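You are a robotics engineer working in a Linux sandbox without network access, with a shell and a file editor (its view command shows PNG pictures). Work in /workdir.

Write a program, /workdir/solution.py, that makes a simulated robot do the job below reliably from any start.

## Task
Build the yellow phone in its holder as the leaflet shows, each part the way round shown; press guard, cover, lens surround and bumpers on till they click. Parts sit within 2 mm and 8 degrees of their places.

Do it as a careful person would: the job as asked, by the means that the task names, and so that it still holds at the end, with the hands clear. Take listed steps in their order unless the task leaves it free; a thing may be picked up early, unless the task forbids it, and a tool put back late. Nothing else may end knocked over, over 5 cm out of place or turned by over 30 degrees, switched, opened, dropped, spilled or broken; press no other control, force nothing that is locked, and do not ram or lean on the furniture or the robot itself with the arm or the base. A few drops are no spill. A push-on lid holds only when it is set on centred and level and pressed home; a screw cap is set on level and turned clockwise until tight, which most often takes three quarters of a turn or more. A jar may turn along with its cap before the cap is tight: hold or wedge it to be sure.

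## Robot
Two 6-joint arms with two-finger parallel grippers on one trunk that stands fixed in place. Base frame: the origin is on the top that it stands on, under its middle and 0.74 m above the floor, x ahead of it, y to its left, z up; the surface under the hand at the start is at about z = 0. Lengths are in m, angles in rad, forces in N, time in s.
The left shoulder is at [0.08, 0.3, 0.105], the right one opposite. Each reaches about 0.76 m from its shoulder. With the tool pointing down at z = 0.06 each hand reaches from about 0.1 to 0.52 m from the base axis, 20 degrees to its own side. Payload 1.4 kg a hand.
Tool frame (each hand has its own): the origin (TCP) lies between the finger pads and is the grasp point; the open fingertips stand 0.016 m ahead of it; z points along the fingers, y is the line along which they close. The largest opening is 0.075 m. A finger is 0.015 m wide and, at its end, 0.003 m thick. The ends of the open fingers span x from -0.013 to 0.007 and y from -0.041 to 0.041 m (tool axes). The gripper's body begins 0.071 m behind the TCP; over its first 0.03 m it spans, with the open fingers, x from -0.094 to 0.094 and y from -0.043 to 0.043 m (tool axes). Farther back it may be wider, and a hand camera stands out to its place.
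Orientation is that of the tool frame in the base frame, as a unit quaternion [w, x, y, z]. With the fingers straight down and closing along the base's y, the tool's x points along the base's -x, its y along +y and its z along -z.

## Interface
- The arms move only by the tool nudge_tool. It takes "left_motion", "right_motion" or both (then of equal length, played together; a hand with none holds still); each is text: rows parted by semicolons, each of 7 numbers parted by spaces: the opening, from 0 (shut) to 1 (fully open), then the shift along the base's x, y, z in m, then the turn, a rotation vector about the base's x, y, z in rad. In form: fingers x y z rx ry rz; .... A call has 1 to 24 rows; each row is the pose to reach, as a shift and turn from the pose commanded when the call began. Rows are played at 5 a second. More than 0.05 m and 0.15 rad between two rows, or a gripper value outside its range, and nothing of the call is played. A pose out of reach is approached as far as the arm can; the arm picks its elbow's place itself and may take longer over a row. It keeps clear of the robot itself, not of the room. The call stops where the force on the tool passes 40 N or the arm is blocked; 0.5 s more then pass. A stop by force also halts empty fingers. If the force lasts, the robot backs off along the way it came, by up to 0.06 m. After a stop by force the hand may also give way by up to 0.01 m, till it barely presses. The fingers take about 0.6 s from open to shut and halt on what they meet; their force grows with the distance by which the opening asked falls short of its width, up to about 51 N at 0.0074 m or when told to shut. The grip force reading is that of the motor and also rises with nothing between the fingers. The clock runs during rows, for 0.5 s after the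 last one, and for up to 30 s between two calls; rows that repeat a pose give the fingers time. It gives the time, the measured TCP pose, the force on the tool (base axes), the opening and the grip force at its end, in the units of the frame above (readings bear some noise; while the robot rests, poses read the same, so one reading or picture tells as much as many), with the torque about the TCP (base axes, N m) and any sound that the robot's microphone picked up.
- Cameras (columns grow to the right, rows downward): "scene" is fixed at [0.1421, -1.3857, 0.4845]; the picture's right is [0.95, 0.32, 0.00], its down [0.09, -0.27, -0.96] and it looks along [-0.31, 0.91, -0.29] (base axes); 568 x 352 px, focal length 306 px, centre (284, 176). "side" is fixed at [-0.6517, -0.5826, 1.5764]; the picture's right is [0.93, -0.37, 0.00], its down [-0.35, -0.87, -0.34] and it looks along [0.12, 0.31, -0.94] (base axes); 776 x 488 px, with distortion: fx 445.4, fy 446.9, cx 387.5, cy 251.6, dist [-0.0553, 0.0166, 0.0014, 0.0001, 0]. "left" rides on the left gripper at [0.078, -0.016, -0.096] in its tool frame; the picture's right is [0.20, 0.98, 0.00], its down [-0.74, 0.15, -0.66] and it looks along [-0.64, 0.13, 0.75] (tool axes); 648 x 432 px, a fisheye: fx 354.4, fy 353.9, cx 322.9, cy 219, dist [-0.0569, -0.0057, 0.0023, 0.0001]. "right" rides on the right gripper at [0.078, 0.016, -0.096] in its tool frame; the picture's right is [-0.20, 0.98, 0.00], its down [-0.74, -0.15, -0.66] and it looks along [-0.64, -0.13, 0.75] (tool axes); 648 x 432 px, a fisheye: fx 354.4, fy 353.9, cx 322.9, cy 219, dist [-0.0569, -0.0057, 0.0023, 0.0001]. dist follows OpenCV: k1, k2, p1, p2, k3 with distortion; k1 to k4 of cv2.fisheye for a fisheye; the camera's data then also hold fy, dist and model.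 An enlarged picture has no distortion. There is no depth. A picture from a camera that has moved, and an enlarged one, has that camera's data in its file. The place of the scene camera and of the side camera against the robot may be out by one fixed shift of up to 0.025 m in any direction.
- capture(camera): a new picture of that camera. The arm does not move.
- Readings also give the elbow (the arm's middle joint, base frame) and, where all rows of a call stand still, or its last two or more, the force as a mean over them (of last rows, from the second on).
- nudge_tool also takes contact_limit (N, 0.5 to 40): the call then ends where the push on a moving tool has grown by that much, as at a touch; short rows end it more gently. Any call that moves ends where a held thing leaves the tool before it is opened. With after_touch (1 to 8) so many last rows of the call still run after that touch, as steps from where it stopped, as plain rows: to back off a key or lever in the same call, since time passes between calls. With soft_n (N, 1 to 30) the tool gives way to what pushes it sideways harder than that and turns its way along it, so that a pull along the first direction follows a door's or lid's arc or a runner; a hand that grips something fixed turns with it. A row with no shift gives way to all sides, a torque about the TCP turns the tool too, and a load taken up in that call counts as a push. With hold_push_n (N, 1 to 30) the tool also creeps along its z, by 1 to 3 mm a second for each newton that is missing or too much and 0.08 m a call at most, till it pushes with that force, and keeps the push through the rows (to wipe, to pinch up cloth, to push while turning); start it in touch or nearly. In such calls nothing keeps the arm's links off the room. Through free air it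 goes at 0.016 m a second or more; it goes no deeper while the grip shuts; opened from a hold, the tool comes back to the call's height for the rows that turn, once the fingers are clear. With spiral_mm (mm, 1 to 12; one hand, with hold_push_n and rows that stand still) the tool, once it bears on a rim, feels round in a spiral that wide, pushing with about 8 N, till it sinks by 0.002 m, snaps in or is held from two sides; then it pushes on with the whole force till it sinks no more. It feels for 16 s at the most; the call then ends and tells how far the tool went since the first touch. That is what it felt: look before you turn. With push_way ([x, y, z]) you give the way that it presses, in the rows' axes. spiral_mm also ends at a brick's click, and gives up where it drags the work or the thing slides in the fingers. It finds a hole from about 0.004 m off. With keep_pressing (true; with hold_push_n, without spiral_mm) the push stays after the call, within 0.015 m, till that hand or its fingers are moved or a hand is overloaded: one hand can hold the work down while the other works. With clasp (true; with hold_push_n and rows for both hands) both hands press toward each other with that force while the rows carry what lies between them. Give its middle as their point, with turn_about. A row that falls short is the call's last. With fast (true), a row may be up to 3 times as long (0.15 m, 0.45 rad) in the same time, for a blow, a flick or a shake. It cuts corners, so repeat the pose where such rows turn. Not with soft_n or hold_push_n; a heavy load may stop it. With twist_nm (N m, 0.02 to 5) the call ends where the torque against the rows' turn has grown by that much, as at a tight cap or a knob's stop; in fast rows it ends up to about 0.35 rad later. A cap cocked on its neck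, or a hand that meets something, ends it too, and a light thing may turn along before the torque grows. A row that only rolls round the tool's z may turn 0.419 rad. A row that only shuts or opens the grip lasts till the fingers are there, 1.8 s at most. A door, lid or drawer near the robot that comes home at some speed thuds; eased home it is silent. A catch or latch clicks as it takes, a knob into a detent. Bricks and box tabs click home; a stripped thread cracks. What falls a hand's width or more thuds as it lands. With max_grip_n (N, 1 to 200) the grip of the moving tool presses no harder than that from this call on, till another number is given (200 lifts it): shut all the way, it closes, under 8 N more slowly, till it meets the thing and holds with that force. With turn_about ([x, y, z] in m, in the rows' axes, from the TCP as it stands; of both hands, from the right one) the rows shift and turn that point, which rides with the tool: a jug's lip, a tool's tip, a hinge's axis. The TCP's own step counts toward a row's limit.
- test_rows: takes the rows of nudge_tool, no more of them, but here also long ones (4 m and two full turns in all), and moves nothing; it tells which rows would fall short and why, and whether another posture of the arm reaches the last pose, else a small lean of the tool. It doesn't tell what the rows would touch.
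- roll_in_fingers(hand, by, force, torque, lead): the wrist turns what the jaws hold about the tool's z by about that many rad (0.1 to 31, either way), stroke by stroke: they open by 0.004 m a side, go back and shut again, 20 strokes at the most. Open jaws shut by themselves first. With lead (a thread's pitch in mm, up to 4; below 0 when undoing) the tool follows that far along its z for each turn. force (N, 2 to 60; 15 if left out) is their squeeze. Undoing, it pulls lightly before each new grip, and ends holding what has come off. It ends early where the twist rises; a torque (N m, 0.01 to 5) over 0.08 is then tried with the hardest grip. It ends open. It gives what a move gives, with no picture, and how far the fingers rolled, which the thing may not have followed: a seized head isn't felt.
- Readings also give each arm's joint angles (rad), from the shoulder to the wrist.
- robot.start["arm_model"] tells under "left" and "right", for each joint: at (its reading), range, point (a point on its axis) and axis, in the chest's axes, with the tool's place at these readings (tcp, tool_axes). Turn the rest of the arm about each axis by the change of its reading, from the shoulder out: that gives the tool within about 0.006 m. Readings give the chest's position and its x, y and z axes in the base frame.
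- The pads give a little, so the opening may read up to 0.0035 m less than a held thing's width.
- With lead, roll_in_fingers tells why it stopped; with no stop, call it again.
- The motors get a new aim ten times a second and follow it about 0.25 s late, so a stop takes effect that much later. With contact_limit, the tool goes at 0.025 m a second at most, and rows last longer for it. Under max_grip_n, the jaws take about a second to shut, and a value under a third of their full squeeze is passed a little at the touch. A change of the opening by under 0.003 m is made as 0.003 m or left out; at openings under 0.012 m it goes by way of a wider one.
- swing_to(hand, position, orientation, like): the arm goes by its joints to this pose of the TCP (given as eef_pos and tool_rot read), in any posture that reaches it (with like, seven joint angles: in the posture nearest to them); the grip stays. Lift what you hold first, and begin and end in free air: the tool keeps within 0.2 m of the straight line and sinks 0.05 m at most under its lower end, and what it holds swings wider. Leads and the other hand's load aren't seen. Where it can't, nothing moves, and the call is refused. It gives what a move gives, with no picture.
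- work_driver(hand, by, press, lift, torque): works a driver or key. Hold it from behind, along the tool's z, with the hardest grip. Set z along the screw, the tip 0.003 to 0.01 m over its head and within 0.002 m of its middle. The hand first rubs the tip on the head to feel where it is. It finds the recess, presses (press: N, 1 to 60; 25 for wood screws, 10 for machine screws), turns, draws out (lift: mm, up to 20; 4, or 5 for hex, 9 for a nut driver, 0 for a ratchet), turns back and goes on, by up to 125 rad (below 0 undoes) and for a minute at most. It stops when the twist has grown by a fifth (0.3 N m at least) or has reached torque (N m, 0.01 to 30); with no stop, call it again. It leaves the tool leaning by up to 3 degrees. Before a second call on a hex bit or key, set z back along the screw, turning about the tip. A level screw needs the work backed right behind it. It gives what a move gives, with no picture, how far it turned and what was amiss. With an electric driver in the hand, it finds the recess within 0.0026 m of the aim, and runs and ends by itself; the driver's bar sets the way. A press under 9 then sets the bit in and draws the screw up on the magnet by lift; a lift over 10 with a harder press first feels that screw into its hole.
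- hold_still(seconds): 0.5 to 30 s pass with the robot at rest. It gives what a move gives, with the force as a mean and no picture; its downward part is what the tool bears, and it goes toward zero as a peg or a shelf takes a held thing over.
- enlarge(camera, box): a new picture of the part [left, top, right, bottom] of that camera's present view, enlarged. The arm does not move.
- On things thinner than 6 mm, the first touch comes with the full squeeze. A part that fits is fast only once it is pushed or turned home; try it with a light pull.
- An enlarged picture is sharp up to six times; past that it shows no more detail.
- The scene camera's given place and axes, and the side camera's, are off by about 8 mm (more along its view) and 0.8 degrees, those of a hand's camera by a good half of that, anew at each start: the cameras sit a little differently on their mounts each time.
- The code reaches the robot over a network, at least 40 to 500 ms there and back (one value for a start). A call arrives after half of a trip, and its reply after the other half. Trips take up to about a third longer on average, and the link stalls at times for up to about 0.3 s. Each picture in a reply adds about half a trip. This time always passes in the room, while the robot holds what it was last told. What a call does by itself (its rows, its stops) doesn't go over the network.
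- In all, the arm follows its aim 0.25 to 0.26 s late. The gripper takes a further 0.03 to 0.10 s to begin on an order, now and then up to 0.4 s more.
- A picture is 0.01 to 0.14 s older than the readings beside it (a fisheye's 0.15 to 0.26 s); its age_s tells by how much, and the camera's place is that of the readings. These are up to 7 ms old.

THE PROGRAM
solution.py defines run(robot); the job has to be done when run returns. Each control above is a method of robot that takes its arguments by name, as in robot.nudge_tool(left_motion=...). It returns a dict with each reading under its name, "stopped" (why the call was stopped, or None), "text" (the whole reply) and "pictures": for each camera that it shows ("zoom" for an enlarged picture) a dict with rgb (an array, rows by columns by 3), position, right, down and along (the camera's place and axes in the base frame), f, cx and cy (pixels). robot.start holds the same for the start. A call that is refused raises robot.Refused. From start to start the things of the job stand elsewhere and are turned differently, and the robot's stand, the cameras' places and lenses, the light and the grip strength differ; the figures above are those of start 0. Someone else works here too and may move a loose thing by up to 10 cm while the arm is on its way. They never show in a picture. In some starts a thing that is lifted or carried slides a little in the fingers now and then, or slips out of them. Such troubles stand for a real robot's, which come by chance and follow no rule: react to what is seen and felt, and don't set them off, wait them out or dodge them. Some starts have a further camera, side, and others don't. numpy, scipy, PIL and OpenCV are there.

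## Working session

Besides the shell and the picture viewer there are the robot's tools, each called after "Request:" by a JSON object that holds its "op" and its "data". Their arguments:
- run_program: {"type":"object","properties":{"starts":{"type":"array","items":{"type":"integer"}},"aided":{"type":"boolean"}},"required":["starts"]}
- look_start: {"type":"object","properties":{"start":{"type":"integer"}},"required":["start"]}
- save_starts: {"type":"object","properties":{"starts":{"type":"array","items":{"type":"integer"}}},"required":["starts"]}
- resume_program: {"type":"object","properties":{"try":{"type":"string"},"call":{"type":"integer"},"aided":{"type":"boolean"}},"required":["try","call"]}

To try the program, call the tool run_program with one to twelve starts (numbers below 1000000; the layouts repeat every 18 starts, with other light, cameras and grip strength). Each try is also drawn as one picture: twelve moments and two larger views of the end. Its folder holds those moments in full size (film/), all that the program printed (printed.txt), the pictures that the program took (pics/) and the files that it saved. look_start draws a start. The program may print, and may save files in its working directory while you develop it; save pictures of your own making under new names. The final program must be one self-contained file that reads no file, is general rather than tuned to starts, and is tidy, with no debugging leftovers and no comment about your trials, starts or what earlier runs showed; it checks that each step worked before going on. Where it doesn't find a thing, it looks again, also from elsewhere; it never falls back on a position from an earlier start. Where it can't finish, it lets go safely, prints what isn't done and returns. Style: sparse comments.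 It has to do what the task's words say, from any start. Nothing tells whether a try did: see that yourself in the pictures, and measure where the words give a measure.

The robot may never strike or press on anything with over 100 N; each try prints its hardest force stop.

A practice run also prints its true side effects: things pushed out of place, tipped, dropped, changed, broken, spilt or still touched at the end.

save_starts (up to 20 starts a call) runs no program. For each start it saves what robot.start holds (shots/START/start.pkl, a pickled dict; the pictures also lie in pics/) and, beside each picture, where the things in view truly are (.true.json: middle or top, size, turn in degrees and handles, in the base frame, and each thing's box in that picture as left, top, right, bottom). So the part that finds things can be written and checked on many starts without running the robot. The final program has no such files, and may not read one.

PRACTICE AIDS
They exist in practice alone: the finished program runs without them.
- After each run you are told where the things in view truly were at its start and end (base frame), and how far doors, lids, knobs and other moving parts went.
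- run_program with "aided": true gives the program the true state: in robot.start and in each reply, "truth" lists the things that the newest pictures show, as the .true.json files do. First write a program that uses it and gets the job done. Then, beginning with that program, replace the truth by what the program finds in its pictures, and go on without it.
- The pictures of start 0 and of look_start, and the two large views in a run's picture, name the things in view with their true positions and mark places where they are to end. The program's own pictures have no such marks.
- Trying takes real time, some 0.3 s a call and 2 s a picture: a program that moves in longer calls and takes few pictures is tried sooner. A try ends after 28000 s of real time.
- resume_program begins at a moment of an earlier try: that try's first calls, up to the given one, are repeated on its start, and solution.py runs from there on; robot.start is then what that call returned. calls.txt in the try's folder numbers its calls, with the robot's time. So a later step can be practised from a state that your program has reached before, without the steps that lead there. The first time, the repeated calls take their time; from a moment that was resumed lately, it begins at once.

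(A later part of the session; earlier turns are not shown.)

Request:
{"op": "run_program", "data": {"starts": [14,16,6,15,3,9,10,11]}}

```text
start 14: the program ran to its end; ended at 2067 s after 974 calls; force stops 1, the hardest at 40 N; side effects: none; picture: runs/023_start14/film.png
truly, at the start (base frame, m): large camera module middle [0.398, 0.255, 0.004], turned 67.0 degrees; blue camera module middle [0.467, 0.218, 0.013], turned -49.0 degrees; selfie camera module middle [0.481, 0.011, 0.012], turned 93.0 degrees; black loudspeaker middle [0.5, -0.158, 0.008], turned -160.0 degrees; green port board middle [0.315, -0.18, 0.018], turned -90.0 degrees; green logic board middle [0.4, 0.125, 0.018], turned -90.0 degrees; orange-banded battery middle [0.415, -0.15, 0.013], turned -90.0 degrees; white board guard middle [0.4, 0.195, 0.018], turned -90.0 degrees; ribbed back cover middle [0.43, -0.01, 0.019], turned -90.0 degrees; silver lens surround middle [0.415, -0.225, 0.018], turned -90.0 degrees; orange corner bumper middle [0.268, 0.099, 0.012], turned -47.0 degrees; orange corner bumper middle [0.248, -0.281, 0.003], turned 94.0 degrees; orange corner bumper middle [0.269, -0.315, 0.003], turned -25.0 degrees; yellow polishing cloth middle [0.408, -0.439, 0.016], its own corners [[0.403, -0.442, 0.001], [0.362, -0.531, 0.002], [0.423, -0.547, 0.009], [0.488, -0.322, 0.003]], 36% lying open; purple screen cloth middle [0.417, 0.458, 0.014], its own corners [[0.31, 0.502, 0.009], [0.326, 0.479, 0.001], [0.496, 0.434, 0.001], [0.491, 0.54, 0.001]], 36% lying open; grey work board middle [0.37, -0.275, -0.156], turned -90.0 degrees
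truly, at the end (base frame, m): large camera module middle [0.327, 0.047, 0.017], turned -90.0 degrees; selfie camera module middle [0.342, 0.047, 0.016], turned 90.0 degrees; red earpiece middle [0.297, 0.047, 0.016], turned -90.0 degrees; vibration motor middle [0.301, -0.064, 0.016], turned 90.0 degrees; black loudspeaker middle [0.339, -0.064, 0.017], turned -90.0 degrees; green port board middle [0.32, -0.064, 0.015], turned -90.0 degrees; green logic board middle [0.319, 0.024, 0.015], turned -90.0 degrees; orange-banded battery middle [0.32, -0.021, 0.017], turned -90.0 degrees; white board guard middle [0.32, 0.024, 0.019], turned -89.0 degrees; ribbed back cover middle [0.32, -0.01, 0.024], turned -90.0 degrees; orange corner bumper middle [0.343, 0.05, 0.028], turned 120.0 degrees; orange corner bumper middle [0.343, -0.07, 0.028], turned 13.0 degrees; orange corner bumper middle [0.296, 0.05, 0.028], turned 5.0 degrees; orange corner bumper middle [0.296, -0.07, 0.028], turned 43.0 degrees; yellow polishing cloth middle [0.408, -0.439, 0.016], its own corners [[0.403, -0.442, 0.001], [0.362, -0.531, 0.002], [0.423, -0.547, 0.009], [0.488, -0.322, 0.003]], 36% lying open; purple screen cloth middle [0.417, 0.458, 0.014], its own corners [[0.31, 0.502, 0.009], [0.326, 0.479, 0.001], [0.496, 0.434, 0.001], [0.491, 0.54, 0.001]], 36% lying open
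bumper: the fingers did not get hold of the bumper

start 16: the program ran to its end; ended at 2524 s after 1079 calls; force stops 0; side effects: none; picture: runs/023_start16/film.png
truly, at the start (base frame, m): large camera module middle [0.544, -0.142, 0.01], turned -59.0 degrees; blue camera module middle [0.562, -0.109, 0.004], turned 168.0 degrees; selfie camera module middle [0.514, 0.109, 0.012], turned 18.0 degrees; vibration motor middle [0.296, -0.212, 0.012], turned -147.0 degrees; black loudspeaker middle [0.414, -0.301, 0.013], turned 48.0 degrees; green port board middle [0.365, -0.28, 0.018], turned -90.0 degrees; green logic board middle [0.45, 0.025, 0.018], turned -90.0 degrees; orange-banded battery middle [0.496, -0.272, 0.013], turned 180.0 degrees; white board guard middle [0.45, 0.095, 0.018], turned -90.0 degrees; ribbed back cover middle [0.48, -0.11, 0.019], turned -90.0 degrees; silver lens surround middle [0.465, -0.325, 0.018], turned -90.0 degrees; orange corner bumper middle [0.235, -0.261, 0.012], turned -32.0 degrees; orange corner bumper middle [0.261, -0.234, 0.012], turned -132.0 degrees; purple screen cloth middle [0.467, 0.358, 0.014], its own corners [[0.36, 0.402, 0.009], [0.376, 0.379, 0.001], [0.546, 0.334, 0.001], [0.541, 0.44, 0.001]], 36% lying open; yellow phone frame middle [0.37, -0.11, 0.016], turned -90.0 degrees; blue work board middle [0.38, -0.11, 0.009], turned -90.0 degrees
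truly, at the end (base frame, m): large camera module middle [0.378, -0.053, 0.017], turned 0.0 degrees; blue camera module middle [0.362, -0.053, 0.017], turned -91.0 degrees; vibration motor middle [0.351, -0.163, 0.016], turned -90.0 degrees; black loudspeaker middle [0.389, -0.163, 0.017], turned 90.0 degrees; green port board middle [0.37, -0.163, 0.015], turned -91.0 degrees; green logic board middle [0.371, -0.075, 0.015], turned -90.0 degrees; orange-banded battery middle [0.371, -0.12, 0.017], turned -90.0 degrees; white board guard middle [0.37, -0.075, 0.019], turned -91.0 degrees; ribbed back cover middle [0.37, -0.11, 0.024], turned -90.0 degrees; silver lens surround middle [0.37, -0.053, 0.027], turned -90.0 degrees; orange corner bumper middle [0.138, -0.241, 0.003], turned -56.0 degrees; orange corner bumper middle [0.347, -0.05, 0.028], turned 156.0 degrees; orange corner bumper middle [0.394, -0.05, 0.028], turned -109.0 degrees; purple screen cloth middle [0.467, 0.358, 0.014], its own corners [[0.36, 0.402, 0.009], [0.376, 0.379, 0.001], [0.546, 0.334, 0.001], [0.541, 0.44, 0.001]], 36% lying open; yellow polishing cloth middle [0.458, -0.539, 0.016], its own corners [[0.453, -0.542, 0.001], [0.412, -0.631, 0.002], [0.473, -0.647, 0.009], [0.538, -0.422, 0.003]], 36% lying open; grey work board middle [0.42, -0.375, -0.156], turned -90.0 degrees
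bumper: no way to take the bumper
bumper: no way to take the bumper
bumper: no way to take the bumper
bumper: no way to take the bumper
bumper: no way to take the bumper
bumper: no way to take the bumper
bumper: no way to take the bumper
bumper: no way to take the bumper
bumper: no way to take the bumper
bumper: no way to take the bumper
bumper: no way to take the bumper
bumper: no way to take the bumper
bumper: no way to take the bumper
bumper: no way to take the bumper
bumper: no way to take the bumper
bumper: no way to take the bumper
Gave up: the bumper is not in its place. Not built in: bumper, bumper

start 6: the program ran to its end; ended at 2938 s after 1343 calls; force stops 0; side effects: none; picture: runs/023_start6/film.png
truly, at the start (base frame, m): large camera module middle [0.569, 0.222, 0.004], turned 28.0 degrees; blue camera module middle [0.42, 0.248, 0.006], turned -152.0 degrees; selfie camera module middle [0.404, 0.085, 0.012], turned -110.0 degrees; black loudspeaker middle [0.527, -0.118, 0.013], turned 109.0 degrees; green port board middle [0.365, -0.18, 0.018], turned -90.0 degrees; green logic board middle [0.45, 0.125, 0.018], turned -90.0 degrees; orange-banded battery middle [0.436, -0.157, 0.013], turned 29.0 degrees; white board guard middle [0.45, 0.195, 0.018], turned -90.0 degrees; ribbed back cover middle [0.48, -0.01, 0.019], turned -90.0 degrees; silver lens surround middle [0.465, -0.225, 0.018], turned -90.0 degrees; orange corner bumper middle [0.25, -0.25, 0.012], turned 106.0 degrees; yellow polishing cloth middle [0.458, -0.439, 0.016], its own corners [[0.453, -0.442, 0.001], [0.412, -0.531, 0.002], [0.473, -0.547, 0.009], [0.538, -0.322, 0.003]], 36% lying open; purple screen cloth middle [0.467, 0.458,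 0.014], its own corners [[0.36, 0.502, 0.009], [0.376, 0.479, 0.001], [0.546, 0.434, 0.001], [0.541, 0.54, 0.001]], 36% lying open; grey work board middle [0.42, -0.275, -0.156], turned -90.0 degrees; yellow phone frame middle [0.37, -0.01, 0.016], turned -90.0 degrees; blue work board middle [0.38, -0.01, 0.009], turned -90.0 degrees
truly, at the end (base frame, m): selfie camera module middle [0.393, 0.047, 0.016], turned 0.0 degrees; red earpiece middle [0.348, 0.047, 0.016], turned 90.0 degrees; black loudspeaker middle [0.39, -0.063, 0.017], turned 90.0 degrees; green port board middle [0.371, -0.063, 0.015], turned -90.0 degrees; green logic board middle [0.371, 0.025, 0.015], turned -90.0 degrees; orange-banded battery middle [0.371, -0.02, 0.017], turned -90.0 degrees; white board guard middle [0.37, 0.025, 0.019], turned -90.0 degrees; ribbed back cover middle [0.37, -0.01, 0.024], turned -90.0 degrees; orange corner bumper middle [0.394, 0.05, 0.028], turned 94.0 degrees; orange corner bumper middle [0.394, -0.07, 0.028], turned 89.0 degrees; orange corner bumper middle [0.347, -0.07, 0.028], turned 48.0 degrees; yellow polishing cloth middle [0.458, -0.439, 0.016], its own corners [[0.453, -0.442, 0.001], [0.412, -0.531, 0.002], [0.473, -0.547, 0.009], [0.538, -0.322, 0.003]], 36% lying open; purple screen cloth middle [0.467, 0.458, 0.014], its own corners [[0.36, 0.502, 0.009], [0.376, 0.479, 0.001], [0.546, 0.434, 0.001], [0.541, 0.54, 0.001]], 36% lying open; blue pressure bar middle [0.355, -0.473, -0.151], turned -90.0 degrees; blue pressure bar middle [0.355, -0.528, -0.151], turned -90.0 degrees; grey work board middle [0.42, -0.275, -0.156], turned -90.0 degrees
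bumper: the right hand did not get to [-224. -232.    3.]

start 15: the program ran to its end; ended at 2740 s after 1304 calls; force stops 1, the hardest at 40 N; side effects: none; picture: runs/023_start15/film.png
truly, at the start (base frame, m): large camera module middle [0.512, 0.241, 0.013], turned 150.0 degrees; blue camera module middle [0.378, 0.345, 0.006], turned -7.0 degrees; selfie camera module middle [0.501, 0.321, 0.012], turned 63.0 degrees; black loudspeaker middle [0.436, -0.078, 0.013], turned -162.0 degrees; green port board middle [0.365, -0.08, 0.018], turned -90.0 degrees; green logic board middle [0.45, 0.225, 0.018], turned -90.0 degrees; orange-banded battery middle [0.522, -0.054, 0.013], turned -167.0 degrees; white board guard middle [0.45, 0.295, 0.018], turned -90.0 degrees; ribbed back cover middle [0.48, 0.09, 0.019], turned -90.0 degrees; silver lens surround middle [0.465, -0.125, 0.018], turned -90.0 degrees; orange corner bumper middle [0.293, 0.102, 0.012], turned -60.0 degrees; orange corner bumper middle [0.321, -0.036, 0.012], turned -117.0 degrees; orange corner bumper middle [0.321, -0.19, 0.003], turned 115.0 degrees; orange corner bumper middle [0.224, -0.203, 0.003], turned -145.0 degrees; yellow polishing cloth middle [0.458, -0.339, 0.016], its own corners [[0.453, -0.342, 0.001], [0.412, -0.431, 0.002], [0.473, -0.447, 0.009], [0.538, -0.222, 0.003]], 36% lying open; yellow phone frame middle [0.37, 0.09, 0.016], turned -90.0 degrees
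truly, at the end (base frame, m): large camera module middle [0.378, 0.147, 0.017], turned 180.0 degrees; red earpiece middle [0.348, 0.148, 0.016], turned 90.0 degrees; vibration motor middle [0.351, 0.037, 0.016], turned 90.0 degrees; black loudspeaker middle [0.39, 0.037, 0.017], turned -90.0 degrees; green port board middle [0.37, 0.037, 0.015], turned -89.0 degrees; green logic board middle [0.37, 0.125, 0.015], turned -90.0 degrees; orange-banded battery middle [0.371, 0.08, 0.017], turned -90.0 degrees; white board guard middle [0.37, 0.125, 0.019], turned -90.0 degrees; ribbed back cover middle [0.37, 0.091, 0.024], turned -90.0 degrees; orange corner bumper middle [0.394, 0.15, 0.028], turned 82.0 degrees; orange corner bumper middle [0.347, 0.151, 0.028], turned 50.0 degrees; orange corner bumper middle [0.394, 0.03, 0.028], turned -54.0 degrees; orange corner bumper middle [0.347, 0.031, 0.028], turned -161.0 degrees; yellow polishing cloth middle [0.458, -0.339, 0.016], its own corners [[0.453, -0.342, 0.001], [0.412, -0.431, 0.002], [0.473, -0.447, 0.009], [0.538, -0.222, 0.003]], 36% lying open; purple screen cloth middle [0.467, 0.558, 0.014], its own corners [[0.36, 0.602, 0.009], [0.376, 0.579, 0.001], [0.546, 0.534, 0.001], [0.541, 0.64, 0.001]], 36% lying open; blue pressure bar middle [0.355, -0.428, -0.151], turned -90.0 degrees
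lens surround: the lens surround did not go home

start 3: the program ran to its end; ended at 2157 s after 1021 calls; force stops 0; side effects: none; picture: runs/023_start3/film.png
truly, at the start (base frame, m): large camera module middle [0.36, 0.065, 0.013], turned -90.0 degrees; blue camera module middle [0.464, 0.228, 0.004], turned 72.0 degrees; selfie camera module middle [0.505, 0.081, 0.012], turned 88.0 degrees; vibration motor middle [0.335, 0.04, 0.012], turned 90.0 degrees; black loudspeaker middle [0.525, -0.153, 0.013], turned -158.0 degrees; green port board middle [0.365, -0.23, 0.018], turned -90.0 degrees; green logic board middle [0.45, 0.075, 0.018], turned -90.0 degrees; orange-banded battery middle [0.465, -0.2, 0.013], turned -90.0 degrees; white board guard middle [0.45, 0.145, 0.018], turned -90.0 degrees; ribbed back cover middle [0.48, -0.06, 0.019], turned -90.0 degrees; silver lens surround middle [0.465, -0.275, 0.018], turned -90.0 degrees; orange corner bumper middle [0.331, -0.227, 0.012], turned 164.0 degrees; orange corner bumper middle [0.268, -0.319, 0.003], turned 122.0 degrees; orange corner bumper middle [0.306, -0.36, 0.003], turned 13.0 degrees; purple screen cloth middle [0.467, 0.408, 0.014], its own corners [[0.36, 0.452, 0.009], [0.376, 0.429, 0.001], [0.546, 0.384, 0.001], [0.541, 0.49, 0.001]], 36% lying open; yellow polishing cloth middle [0.458, -0.489, 0.016], its own corners [[0.453, -0.492, 0.001], [0.412, -0.581, 0.002], [0.473, -0.597, 0.009], [0.538, -0.372, 0.003]], 36% lying open
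truly, at the end (base frame, m): large camera module middle [0.378, -0.003, 0.017], turned 180.0 degrees; selfie camera module middle [0.393, -0.003, 0.016], turned 91.0 degrees; red earpiece middle [0.348, -0.003, 0.016], turned -90.0 degrees; vibration motor middle [0.351, -0.113, 0.016], turned 90.0 degrees; black loudspeaker middle [0.39, -0.113, 0.017], turned -90.0 degrees; green port board middle [0.371, -0.113, 0.015], turned -90.0 degrees; green logic board middle [0.37, -0.025, 0.015], turned -90.0 degrees; orange-banded battery middle [0.371, -0.07, 0.017], turned -90.0 degrees; white board guard middle [0.37, -0.026, 0.019], turned -89.0 degrees; ribbed back cover middle [0.37, -0.06, 0.024], turned -90.0 degrees; silver lens surround middle [0.37, -0.003, 0.027], turned -90.0 degrees; orange corner bumper middle [0.394, 0.0, 0.028], turned -65.0 degrees; orange corner bumper middle [0.394, -0.12, 0.028], turned -36.0 degrees; orange corner bumper middle [0.347, -0.12, 0.028], turned 116.0 degrees; yellow polishing cloth middle [0.458, -0.489, 0.016], its own corners [[0.453, -0.492, 0.001], [0.412, -0.581, 0.002], [0.473, -0.597, 0.009], [0.538, -0.372, 0.003]], 36% lying open; purple screen cloth middle [0.467, 0.408, 0.014], its own corners [[0.36, 0.452, 0.009], [0.376, 0.429, 0.001], [0.546, 0.384, 0.001], [0.541, 0.49, 0.001]], 36% lying open

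start 9: the program ran to its end; ended at 3769 s after 1794 calls; force stops 0; side effects: none; picture: runs/023_start9/film.png
truly, at the start (base frame, m): large camera module middle [0.391, 0.186, 0.013], turned -47.0 degrees; blue camera module middle [0.38, 0.234, 0.004], turned -143.0 degrees; red earpiece middle [0.282, 0.119, 0.012], turned -119.0 degrees; black loudspeaker middle [0.356, -0.163, 0.013], turned 37.0 degrees; green port board middle [0.365, -0.23, 0.018], turned -90.0 degrees; green logic board middle [0.45, 0.075, 0.018], turned -90.0 degrees; orange-banded battery middle [0.489, -0.201, 0.013], turned -131.0 degrees; white board guard middle [0.45, 0.145, 0.018], turned -90.0 degrees; ribbed back cover middle [0.48, -0.06, 0.019], turned -90.0 degrees; silver lens surround middle [0.465, -0.275, 0.018], turned -90.0 degrees; orange corner bumper middle [0.27, -0.349, 0.003], turned 11.0 degrees; orange corner bumper middle [0.263, -0.304, 0.012], turned -22.0 degrees; purple screen cloth middle [0.467, 0.408, 0.014], its own corners [[0.36, 0.452, 0.009], [0.376, 0.429, 0.001], [0.546, 0.384, 0.001], [0.541, 0.49, 0.001]], 36% lying open; yellow polishing cloth middle [0.458, -0.489, 0.016], its own corners [[0.453, -0.492, 0.001], [0.412, -0.581, 0.002], [0.473, -0.597, 0.009], [0.538, -0.372, 0.003]], 36% lying open; yellow phone frame middle [0.37, -0.06, 0.016], turned -90.0 degrees; blue work board middle [0.38, -0.06, 0.009], turned -90.0 degrees
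truly, at the end (base frame, m): large camera module middle [0.377, -0.003, 0.017], turned 180.0 degrees; red earpiece middle [0.348, -0.002, 0.016], turned -91.0 degrees; vibration motor middle [0.351, -0.113, 0.016], turned -90.0 degrees; black loudspeaker middle [0.389, -0.113, 0.017], turned 89.0 degrees; green port board middle [0.37, -0.113, 0.015], turned -90.0 degrees; green logic board middle [0.37, -0.025, 0.015], turned -91.0 degrees; orange-banded battery middle [0.369, -0.07, 0.017], turned -90.0 degrees; white board guard middle [0.37, -0.025, 0.019], turned -90.0 degrees; ribbed back cover middle [0.37, -0.06, 0.024], turned -90.0 degrees; silver lens surround middle [0.37, -0.003, 0.027], turned -90.0 degrees; orange corner bumper middle [0.127, -0.317, 0.003], turned -70.0 degrees; orange corner bumper middle [0.393, -0.12, 0.028], turned -100.0 degrees; purple screen cloth middle [0.467, 0.408, 0.014], its own corners [[0.36, 0.452, 0.009], [0.376, 0.429, 0.001], [0.546, 0.384, 0.001], [0.541, 0.49, 0.001]], 36% lying open; yellow polishing cloth middle [0.458, -0.489, 0.016], its own corners [[0.453, -0.492, 0.001], [0.412, -0.581, 0.002], [0.473, -0.597, 0.009], [0.538, -0.372, 0.003]], 36% lying open; grey work board middle [0.42, -0.325, -0.156], turned -90.0 degrees; yellow phone frame middle [0.37, -0.06, 0.016], turned -90.0 degrees
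bumper: the left hand did not get to [-159.  -96.   24.]
bumper: the bumper is not as it was
bumper: the fingers did not get hold of the bumper
bumper: no way to take the bumper
bumper: the bumper is not as it was
bumper: the fingers did not get hold of the bumper
bumper: no way to take the bumper
bumper: the bumper is not as it was
bumper: the fingers did not get hold of the bumper
bumper: no way to take the bumper
Gave up: the bumper is not in its place. Not built in: bumper

start 10: the program ran to its end; ended at 2611 s after 1171 calls; force stops 0; side effects: none; picture: runs/023_start10/film.png
truly, at the start (base frame, m): large camera module middle [0.279, 0.188, 0.013], turned -92.0 degrees; blue camera module middle [0.433, -0.064, 0.013], turned 161.0 degrees; selfie camera module middle [0.392, 0.094, 0.012], turned 5.0 degrees; black loudspeaker middle [0.434, -0.261, 0.013], turned -75.0 degrees; green port board middle [0.265, -0.23, 0.018], turned -90.0 degrees; green logic board middle [0.35, 0.075, 0.018], turned -90.0 degrees; orange-banded battery middle [0.425, -0.182, 0.013], turned -101.0 degrees; white board guard middle [0.35, 0.145, 0.018], turned -90.0 degrees; ribbed back cover middle [0.38, -0.06, 0.019], turned -90.0 degrees; silver lens surround middle [0.365, -0.275, 0.018], turned -90.0 degrees; purple screen cloth middle [0.367, 0.408, 0.014], its own corners [[0.26, 0.452, 0.009], [0.276, 0.429, 0.001], [0.446, 0.384, 0.001], [0.441, 0.49, 0.001]], 36% lying open; yellow polishing cloth middle [0.358, -0.489, 0.016], its own corners [[0.353, -0.492, 0.001], [0.312, -0.581, 0.002], [0.373, -0.597, 0.009], [0.438, -0.372, 0.003]], 36% lying open; blue work board middle [0.28, -0.06, 0.009], turned -90.0 degrees; yellow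 phone frame middle [0.27, -0.06, 0.016], turned -90.0 degrees; grey work board middle [0.32, -0.325, -0.156], turned -90.0 degrees; phone building leaflet middle [0.575, -0.06, 0.133], turned -90.0 degrees
truly, at the end (base frame, m): blue camera module middle [0.261, -0.003, 0.017], turned -179.0 degrees; red earpiece middle [0.248, -0.003, 0.016], turned -90.0 degrees; vibration motor middle [0.252, -0.113, 0.016], turned 90.0 degrees; black loudspeaker middle [0.29, -0.113, 0.017], turned -90.0 degrees; green logic board middle [0.271, -0.026, 0.015], turned -90.0 degrees; orange-banded battery middle [0.27, -0.07, 0.017], turned -90.0 degrees; white board guard middle [0.27, -0.026, 0.019], turned -89.0 degrees; ribbed back cover middle [0.27, -0.06, 0.024], turned -90.0 degrees; silver lens surround middle [0.27, -0.003, 0.027], turned 91.0 degrees; orange corner bumper middle [0.294, 0.0, 0.028], turned -21.0 degrees; orange corner bumper middle [0.144, -0.273, 0.012], turned 84.0 degrees; orange corner bumper middle [0.247, 0.0, 0.028], turned 25.0 degrees; orange corner bumper middle [0.294, -0.12, 0.028], turned -81.0 degrees; yellow polishing cloth middle [0.358, -0.489, 0.016], its own corners [[0.353, -0.492, 0.001], [0.312, -0.581, 0.002], [0.373, -0.597, 0.009], [0.438, -0.372, 0.003]], 36% lying open; purple screen cloth middle [0.367, 0.408, 0.014], its own corners [[0.26, 0.452, 0.009], [0.276, 0.429, 0.001], [0.446, 0.384, 0.001], [0.441, 0.49, 0.001]], 36% lying open; blue pressure bar middle [0.255, -0.523, -0.151], turned -90.0 degrees
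bumper: no way to take the bumper
bumper: no way to take the bumper
bumper: no way to take the bumper
bumper: no way to take the bumper
bumper: no way to take the bumper
bumper: no way to take the bumper
bumper: no way to take the bumper
bumper: no way to take the bumper
bumper: no way to take the bumper
bumper: no way to take the bumper
bumper: no way to take the bumper
bumper: no way to take the bumper
bumper: no way to take the bumper
bumper: no way to take the bumper
bumper: no way to take the bumper
bumper: no way to take the bumper
Gave up: the bumper is not in its place. Not built in: bumper

start 11: the program ran to its end; ended at 3273 s after 1242 calls; force stops 0; side effects: none; picture: runs/023_start11/film.png
truly, at the start (base frame, m): large camera module middle [0.539, 0.048, 0.013], turned -12.0 degrees; blue camera module middle [0.556, -0.053, 0.004], turned 133.0 degrees; selfie camera module middle [0.412, 0.156, 0.012], turned -41.0 degrees; red earpiece middle [0.328, -0.119, 0.012], turned -56.0 degrees; vibration motor middle [0.282, -0.108, 0.012], turned -8.0 degrees; black loudspeaker middle [0.418, -0.197, 0.013], turned -43.0 degrees; green port board middle [0.365, -0.18, 0.018], turned -90.0 degrees; green logic board middle [0.45, 0.125, 0.018], turned -90.0 degrees; orange-banded battery middle [0.51, -0.127, 0.013], turned -109.0 degrees; white board guard middle [0.45, 0.195, 0.018], turned -90.0 degrees; ribbed back cover middle [0.48, -0.01, 0.019], turned -90.0 degrees; silver lens surround middle [0.465, -0.225, 0.018], turned -90.0 degrees; orange corner bumper middle [0.319, -0.234, 0.012], turned 68.0 degrees; orange corner bumper middle [0.267, -0.285, 0.003], turned 130.0 degrees; orange corner bumper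 middle [0.25, -0.147, 0.012], turned -20.0 degrees; yellow polishing cloth middle [0.458, -0.439, 0.016], its own corners [[0.453, -0.442, 0.001], [0.412, -0.531, 0.002], [0.473, -0.547, 0.009], [0.538, -0.322, 0.003]], 36% lying open
truly, at the end (base frame, m): large camera module middle [0.378, 0.047, 0.017], turned -90.0 degrees; blue camera module middle [0.362, 0.047, 0.017], turned 180.0 degrees; selfie camera module middle [0.393, 0.047, 0.016], turned 0.0 degrees; red earpiece middle [0.349, 0.048, 0.016], turned -90.0 degrees; vibration motor middle [0.352, -0.063, 0.016], turned 90.0 degrees; black loudspeaker middle [0.39, -0.063, 0.017], turned 90.0 degrees; green port board middle [0.371, -0.063, 0.015], turned -90.0 degrees; green logic board middle [0.371, 0.025, 0.015], turned -90.0 degrees; orange-banded battery middle [0.371, -0.02, 0.017], turned -90.0 degrees; white board guard middle [0.37, 0.025, 0.019], turned -90.0 degrees; ribbed back cover middle [0.37, -0.01, 0.024], turned -90.0 degrees; silver lens surround middle [0.371, 0.047, 0.027], turned 90.0 degrees; orange corner bumper middle [0.394, 0.05, 0.028], turned 161.0 degrees; orange corner bumper middle [0.394, -0.07, 0.028], turned 28.0 degrees; orange corner bumper middle [0.346, -0.07, 0.028], turned 56.0 degrees; orange corner bumper middle [0.347, 0.05, 0.028], turned 92.0 degrees
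```

```bash
cd /workdir; python3 dev/p.py 023 | sed -E 's/ down[0-9.]+\/[0-9.]+\// ^/g; s/( !!no way to take the bumper)+/ NOWAY/g' | cut -c1-260 > /tmp/r.txt; grep -E '##|BROKEN|!!|THUD|JAMM|P4|P6|END|SLIDE[3-9]' /tmp/r.txt
```

```text
## 023_start10
266 blue r f c1.2 t0/1 w12 g g g h-1.0 SLIDE1.8/2 m2.9 m0.6 m1.2 ^-0.5 m1.2 ^0.0 m0.1 ^0.1 d3.0 L(0.2 0.7 0.2 t1 y2) P0:3.0 L(0.2 0.7 0.2 t1 y0) P4:0.2
2466 bumper r f c4.0 t30/30 w10 g h-2.8 m1.8 m0.2 ^-0.5 d0.0 L(0.4 -0.1 1.3 t1 y-0) SNAP P0:0.0 NOWAY 2611 END real 1895 s, cpu 200 s, 365 MB
## 023_start11
3166 bumper r f c1.2 t0/0 w10 g h-2.6 SLIDE1.3/0 m1.8 m0.5 ^-1.1 m0.3 ^0.0 d0.0 L(0.5 -0.2 1.1 t1 y-0) SNAP P0:0.0 3272 END real 2190 s, cpu 162 s, 295 MB
## 023_start14
1836 bumper r f c1.2 t0/0 w10 g BROKEN(F) h-10.4 !!the fingers did not get hold of the bumper
1961 bumper r f c1.2 t0/0 w10 g h-2.7 m0.3 m0.5 ^0.0 m0.4 ^0.3 d0.0 L(-0.4 0.3 1.1 t1 y-0) SNAP P0:0.0 2067 END real 1468 s, cpu 159 s, 368 MB
## 023_start15
1840 surrou r f c3.2 t24/25 w34 g h-1.0 SLIDE0.3/4 m2.7 m0.5 ^-0.3 m0.3 ^0.2 d1.5 L(0.3 0.4 1.2 t0 y-0) P0:0.0 L(0.2 0.1 1.2 t0 y1) P4:0.0 L(0.3 -0.0 1.2 t0 y1) P6:0.0 !!the lens surround did not go home
2446 bumper r f c1.3 t8/8 w10 g BROKEN(F) h-3.0 m0.7 m1.7 ^0.0 m1.1 ^-0.1 m1.1 ^0.3 m0.8 ^-0.4 m0.6 ^-0.6 d0.0 L(-0.5 0.3 1.3 t1 y-0) SNAP P0:0.0
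2582 bumper r f c1.2 t0/0 w10 g g h-1.8 m0.2 m0.7 ^-0.0 m1.7 ^1.3 m0.6 ^-0.1 m0.7 ^0.1 m0.2 ^-1.0 d0.0 L(-0.1 -0.5 1.2 t0 y-0) SNAP P0:0.0 2740 END real 1978 s, cpu 155 s, 299 MB
## 023_start16
372 blue r r c6.4 t39/38 w12 g h-0.8 SLIDE3.7/3
2336 bumper r f c1.2 t0/0 w10 g h-2.8 m0.4 m0.3 ^-0.3 d2.6 L(-0.5 0.4 1.1 t1 y-0) SNAP P0:0.0 NOWAY 2524 END real 1749 s, cpu 225 s, 364 MB
## 023_start3
2054 bumper r f c1.2 t0/0 w10 g g h-2.7 m1.4 m0.3 ^0.3 d0.0 L(-0.2 -0.1 1.2 t0 y-0) SNAP P0:0.0 2157 END real 1527 s, cpu 137 s, 281 MB
## 023_start6
1941 cover r f c5.2 t24/24 w59 g g g g g h-0.9 SLIDE3.3/1 m4.1 m1.1 ^0.5 m0.9 ^-0.0 m1.2 ^0.1 m0.5 ^-0.3 d5.7 L(-0.3 -1.3 1.1 t1 y0) SNAP P0:0.0
2830 bumper r f c3.7 t24/24 w10 BROKEN(R) BROKEN(R) !!the right hand did not get to [-224. -232.    3.]
2845 bumper r f c3.9 t24/24 w10 g h-3.0 m0.6 m0.2 ^0.1 d0.0 L(0.1 0.1 1.2 t1 y-1) SNAP P0:0.0 2938 END real 2050 s, cpu 185 s, 366 MB
## 023_start9
2378 bumper l r c8.0 t45/33 w10 BROKEN(R) !!the left hand did not get to [-159.  -96.   24.]
3503 bumper r r c5.3 t39/37 w10 !!the bumper is not as it was
3533 bumper r r c4.4 t32/36 w10 g h-10.4 !!the fingers did not get hold of the bumper NOWAY
3607 bumper r r c5.7 t45/13 w10 !!the bumper is not as it was
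3629 bumper r r c5.0 t45/9 w10 g h-10.4 !!the fingers did not get hold of the bumper NOWAY
3689 bumper r r c4.0 t39/8 w10 !!the bumper is not as it was
3710 bumper r r c4.6 t39/10 w10 g h-10.4 !!the fingers did not get hold of the bumper NOWAY 3769 END real 2483 s, cpu 243 s, 356 MB
```

```bash
cd /workdir; for s in 16 9 10 6; do echo == $s; grep -E 'adopt bumper' runs/023_start$s/trace.txt; done; grep -i bumper truth_all.txt | head -40; ls runs/023_start9 runs/023_start9/film
```

```text
== 16
  adopt bumper [-242.4  183.     3. ] t0 y-3 w228 sh0.59 su0.80
  adopt bumper [-231.8 -130.5    3. ] t0 y-9 w214 sh0.65 su0.74
  adopt bumper [-108.7 -124.4   12. ] t0 y-2 w204 sh0.33 su0.80
  adopt bumper [-134.9 -151.5   12. ] t0 y6 w196 sh0.31 su0.79
== 9
  adopt bumper [ -99.8 -288.9    3. ] t180 y6 w274 sh0.70 su1.00
  adopt bumper [-242.8 -256.3    3. ] t0 y6 w246 sh0.74 su0.81
  adopt bumper [-162.3  -96.1    3. ] t180 y-2 w243 sh0.43 su1.00
  adopt bumper [-106.4 -243.9   12. ] t0 y-9 w194 sh0.59 su0.69
  adopt bumper [ 195.6 -151.7   27.1] t90 y90 w65 sh0.29 su0.51
  adopt bumper [-242.8 -257.     3. ] t180 y-6 w256 sh0.68 su0.97
  adopt bumper [ 195.9 -151.3   27.1] t90 y103 w92 sh0.24 su0.64
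== 10
  adopt bumper [-134.3  122.1   12. ] t180 y5 w251 sh0.59 su0.98
  adopt bumper [-134.7 -128.    12. ] t180 y-0 w202 sh0.54 su1.00
  adopt bumper [-115.9 -179.9   12. ] t0 y0 w165 sh0.64 su0.65
  adopt bumper [-125.7 -213.1   12. ] t180 y18 w150 sh0.61 su0.74
== 6
  adopt bumper [-162.8 -167.7    3. ] t0 y-9 w249 sh0.76 su0.94
  adopt bumper [-221.  -227.5    3. ] t0 y-8 w244 sh0.75 su0.77
  adopt bumper [-119.8 -239.7   12. ] t180 y6 w254 sh0.65 su0.97
  adopt bumper [-92.5  44.8  12. ] t0 y4 w223 sh0.43 su0.81
  orange corner bumper     [0.238, -0.299, 0.003] [0.01, 0.01, 0.006] -180.0 0 [0.0, 0.006]
  orange corner bumper     [0.245, -0.223, 0.012] [0.01, 0.01, 0.006] 120.0 0 [0.009, 0.015]
  orange corner bumper     [0.257, -0.075, 0.012] [0.01, 0.01, 0.006] 71.0 0 [0.009, 0.015]
  orange corner bumper     [0.252, -0.298, 0.003] [0.01, 0.01, 0.006] 143.0 0 [0.0, 0.006]
  orange corner bumper     [0.288, -0.143, 0.012] [0.01, 0.01, 0.006] 71.0 0 [0.009, 0.015]
  orange corner bumper     [0.329, 0.14, 0.012] [0.01, 0.01, 0.006] 42.0 0 [0.009, 0.015]
  orange corner bumper     [0.268, -0.319, 0.003] [0.01, 0.01, 0.006] 122.0 0 [0.0, 0.006]
  orange corner bumper     [0.306, -0.36, 0.003] [0.01, 0.01, 0.006] 13.0 0 [0.0, 0.006]
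  orange corner bumper     [0.331, -0.227, 0.012] [0.01, 0.01, 0.006] 164.0 0 [0.009, 0.015]
  orange corner bumper     [0.277, -0.274, 0.003] [0.01, 0.01, 0.006] -162.0 0 [0.0, 0.006]
  orange corner bumper     [0.307, -0.144, 0.012] [0.01, 0.01, 0.006] 16.0 0 [0.009, 0.015]
  orange corner bumper     [0.321, 0.14, 0.012] [0.01, 0.01, 0.006] -48.0 0 [0.009, 0.015]
  orange corner bumper     [0.25, -0.25, 0.012] [0.01, 0.01, 0.006] 106.0 0 [0.009, 0.015]
  orange corner bumper     [0.311, -0.113, 0.012] [0.01, 0.01, 0.006] -95.0 0 [0.009, 0.015]
  orange corner bumper     [0.312, -0.24, 0.003] [0.01, 0.01, 0.006] -75.0 0 [0.0, 0.006]
  orange corner bumper     [0.327, -0.071, 0.012] [0.01, 0.01, 0.006] 14.0 0 [0.009, 0.015]
  orange corner bumper     [0.263, -0.304, 0.012] [0.01, 0.01, 0.006] -22.0 0 [0.009, 0.015]
  orange corner bumper     [0.27, -0.349, 0.003] [0.01, 0.01, 0.006] 11.0 0 [0.0, 0.006]
  orange corner bumper     [0.25, -0.147, 0.012] [0.01, 0.01, 0.006] -20.0 0 [0.009, 0.015]
  orange corner bumper     [0.267, -0.285, 0.003] [0.01, 0.01, 0.006] 130.0 0 [0.0, 0.006]
  orange corner bumper     [0.319, -0.234, 0.012] [0.01, 0.01, 0.006] 68.0 0 [0.009, 0.015]
  orange corner bumper     [0.269, 0.225, 0.012] [0.01, 0.01, 0.006] -16.0 0 [0.009, 0.015]
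  orange corner bumper     [0.275, -0.238, 0.005] [0.01, 0.01, 0.006] -5.0 90 [-0.002, 0.012]
  orange corner bumper     [0.271, -0.248, 0.012] [0.01, 0.01, 0.006] 92.0 0 [0.009, 0.015]
  orange corner bumper     [0.275, -0.123, 0.012] [0.01, 0.01, 0.006] -176.0 0 [0.009, 0.015]
  orange corner bumper     [0.318, -0.205, 0.012] [0.01, 0.01, 0.006] -32.0 0 [0.009, 0.015]
  orange corner bumper     [0.248, -0.281, 0.003] [0.01, 0.01, 0.006] 94.0 0 [0.0, 0.006]
  orange corner bumper     [0.268, 0.099, 0.012] [0.01, 0.01, 0.006] -47.0 0 [0.009, 0.015]
  orange corner bumper     [0.269, -0.315, 0.003] [0.01, 0.01, 0.006] -25.0 0 [0.0, 0.006]
  orange corner bumper     [0.224, -0.203, 0.003] [0.01, 0.01, 0.006] -145.0 0 [0.0, 0.006]
  orange corner bumper     [0.293, 0.102, 0.012] [0.01, 0.01, 0.006] -60.0 0 [0.009, 0.015]
  orange corner bumper     [0.321, -0.19, 0.003] [0.01, 0.01, 0.006] 115.0 0 [0.0, 0.006]
  orange corner bumper     [0.321, -0.036, 0.012] [0.01, 0.01, 0.006] -117.0 0 [0.009, 0.015]
  orange corner bumper     [0.235, -0.261, 0.012] [0.01, 0.01, 0.006] -32.0 0 [0.009, 0.015]
  orange corner bumper     [0.261, -0.234, 0.012] [0.01, 0.01, 0.006] -132.0 0 [0.009, 0.015]
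  orange corner bumper     [0.255, -0.175, 0.003] [0.01, 0.01, 0.006] -14.0 0 [0.0, 0.006]
runs/023_start9:
calls.txt
film
film.png
log.pkl
pics
printed.txt
solution.py
trace.txt

runs/023_start9/film:
00_0s.png
01_75s.png
02_164s.png
03_342s.png
04_653s.png
05_998s.png
06_1235s.png
07_1690s.png
08_2307s.png
09_2997s.png
10_3322s.png
11_3769s.png
```

```bash
cd /workdir; python3 dev/p.py 023_start9 | sed -E 's/ down[0-9.]+\/[0-9.]+\// ^/g' | cut -c1-200 | tail -22; grep -n -B12 -A6 BROKEN runs/023_start14/trace.txt | cut -c1-330 | grep -v '\[pic'
```

```text
630 large l f c3.4 t8/8 w15 g h-0.8 m3.7 m0.9 m0.3 m0.5 ^0.9 m0.6 ^0.2 m0.1 ^1.1 m0.7 ^-0.2 m1.6 ^0.1 m0.4 ^0.8 d4.6 L(-0.0 -0.1 -0.3 t0 y1) P0:-0.1
816 earpie l f c6.0 t0/0 w10 g h-0.9 SLIDE0.8/4 m2.3 m0.3 m0.5 ^-1.0 m0.2 ^1.9 m1.4 m0.4 m0.3 ^-1.2 d8.0 L(-0.3 -0.0 -0.1 t1 y2) P0:-0.3
957 selfie l f c5.1 t8/8 w10 g g g g g h-1.2 m1.5 m1.8 m0.7 m0.7 m1.0 ^3.3 m0.4 m0.3 ^-0.8 d3.9 L(0.1 -0.0 0.0 t1 y0) P0:-0.7
1182 port r f c4.5 t1/0 w16 g g g h-1.0 m3.9 m0.7 m0.2 m0.6 ^0.2 m0.6 ^0.5 m0.3 ^-0.3 d5.5 L(0.3 0.0 -0.2 t0 y0) P0:0.1
1327 loudsp r f c4.2 t1/1 w21 g h-0.8 m2.8 m1.3 m0.8 m0.7 m0.2 ^-0.0 d5.0 L(0.4 -0.6 0.1 t1 y-1) P0:-0.3
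1453 motor r f c1.1 t0/0 w9 g g h-1.0 m0.5 m1.0 m0.4 m0.4 ^-0.4 m0.8 ^0.0 m0.4 ^0.5 d2.8 L(0.1 0.2 0.0 t1 y-1) P0:-0.3
1630 guard l f c3.1 t8/8 w28 g h-0.9 m2.7 m0.4 m0.5 ^-0.1 m0.5 ^0.3 m0.3 ^-0.1 d1.5 L(0.0 0.1 1.2 t0 y-0) SNAP P0:0.0
1753 batter r f c1.8 t0/0 w60 g g g g g h-0.6 m1.6 m1.2 m0.7 m0.3 m0.7 ^0.5 m0.5 ^0.9 m0.7 ^1.4 m0.4 m0.7 ^-0.6 m0.7 ^2.1 m0.6 m0.5 m0.5 ^-0.3 d1.3 L(-0.7 0.7 1.3 t1 y0) P0:-0.2
2030 cover r f c4.0 t16/16 w59 g g g g g h-0.8 SLIDE1.6/1 m3.8 m1.3 ^-0.3 m1.0 ^1.0 m1.1 ^-0.3 m0.4 ^-0.1 d3.5 L(-0.1 -0.3 1.2 t0 y-0) SNAP P0:0.0
2214 surrou r f c1.2 t8/8 w19 g g g g h-1.0 m1.3 m1.0 ^0.5 m0.7 ^-0.3 m0.7 ^1.5 m0.3 ^0.1 d0.7 L(0.2 0.0 1.1 t1 y0) SNAP P0:0.0
2378 bumper l r c8.0 t45/33 w10 BROKEN(R) !!the left hand did not get to [-159.  -96.   24.]
2402 bumper l r c6.7 t30/47 w10 g g g h-4.2
2530 bumper r r c6.3 t45/31 w10 g g h-2.9
2595 bumper r f c1.3 t0/0 w10 g h-2.7 m0.8 m1.2 m1.0 m0.6 m1.5 ^0.8 m0.3 ^-0.7 d0.0 L(-0.2 0.7 1.0 t1 y0) SNAP P0:0.0
2747 bumper r f c1.2 t0/0 w10 g g g h-2.6 m3.8 m0.7 ^-2.5 m0.6 ^-0.4 m0.7 ^-0.5 m0.7 ^-1.5 m1.6 ^-0.4 m0.4 ^0.1 d2.5 L(-0.5 0.2 1.3 t1 y-0) SNAP P0:0.0
2917 bumper r f c1.2 t0/0 w10 g h-4.2 m1.4 m0.9 ^0.5 m0.5 ^-0.2 m1.1 ^0.6 m0.6 ^0.6 m0.8 ^-0.0 m0.4 ^-0.6 d0.0 L(-0.4 -0.5 1.3 t1 y-0) SNAP P0:0.0 sssssssssssssssssssssssssssssssssssssssssssssssssssss
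3503 bumper r r c5.3 t39/37 w10 !!the bumper is not as it was
3533 bumper r r c4.4 t32/36 w10 g h-10.4 !!the fingers did not get hold of the bumper !!no way to take the bumper
3607 bumper r r c5.7 t45/13 w10 !!the bumper is not as it was
3629 bumper r r c5.0 t45/9 w10 g h-10.4 !!the fingers did not get hold of the bumper !!no way to take the bumper
3689 bumper r r c4.0 t39/8 w10 !!the bumper is not as it was
3710 bumper r r c4.6 t39/10 w10 g h-10.4 !!the fingers did not get hold of the bumper !!no way to take the bumper 3769 END real 2483 s, cpu 243 s, 356 MB
1370-.1845 r 3  [ -69.9 -271.3   14.1] off [-1.4  0.1 -2. ] [-0.1 -0.1 -0.2] F [ 0.1 -0.2  0.2] op 20.9  
1371-.1849 r 16  [ -71.7 -271.8   12. ] off [0.5 0.5 0. ] [-0.1 -0.5  0. ] F [-0.7  0.4 -1.1] op 20.9  
1372-  rig 0.99 91 [ 0.02 -0.17  0.03] [-0.01 -0.01  0.02] sd [0.17 0.08 0.34]
1373-  track bumper [ -71.3 -271.3    3. ] t0 y-4 w223 sh0.67 su0.74 [-0.01 -0.05  0.  ] [-0. -0. -0.]
1375-.1852 r 4  [ -70.  -272.     3.1] off [-1.2  0.7 -2. ] [-0.1 -0.1 -0.2] F [0.7 0.1 0.5] op 20.9  
1376-.1856 r 16  [ -70.6 -271.5    1.8] off [-0.7  0.2 -0.8] [-0.1 -0.1 -0.1] F [ 0.5 -0.1 -0.4] op 20.9  
1377-.1860 r 16  [ -71.3 -271.7    0.9] off [-0.   0.4  0.1] [-0.1 -0.2 -0.2] F [-0.6 -0.2 -0.5] op 20.9  
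1378-  rig 1.00 90 [ 0.07 -0.43 -0.02] [-0.   -0.04 -0.1 ] sd [0.18 0.09 0.33]
1379-  track bumper [ -71.2 -271.3    3. ] t0 y-4 w254 sh0.68 su0.79 [ 0.11 -0.04 -0.  ] [-0.   -0.    0.03]
1381-  miss [ 0.55  0.53 -0.21]
1382:.1863 r 2 {'max_grip_n': 5} [ -69.5 -273.9    5.9] off [-1.7  2.1 -4.7] [ 0.2 -0.1 -0.3] F [-1.6 -0.1  2. ] op 0.0 BROKEN ['stopped in row 2 (right hand): the force on the tool passed its limit at 40 N (the readings are from after the stop); the commanded pose is now the measured one']
1383-.1864 r 2  [ -69.5 -273.9    5.9] off [-0.   0.1 -0. ] [0.  0.1 0.1] F [ 0.4 -0.5  2.9] op 0.0  
1384-  held 0.0 10.45
1385-!!! the fingers did not get hold of the bumper
1386-.1865 r 2 {'max_grip_n': 200} [ -69.5 -273.9    5.9] off [-0.   0.1 -0. ] [0.  0.1 0.1] F [ 0.9 -0.1  3.9] op 0.0  
1387-.1867 r 7  [ -72.9 -273.3   37.3] off [ 3.5 -0.6  4.5] [-0.1 -0.9 -0. ] F [ 0.1 -0.2 -1.3] op 0.0  
1388-.1868 r 1  [ -75.3 -273.2   38.8] off [ 2.4 -0.1  3.2] [-0.2 -0.2  0. ] F [ 0.4 -0.1 -0.8] op 0.0  
```

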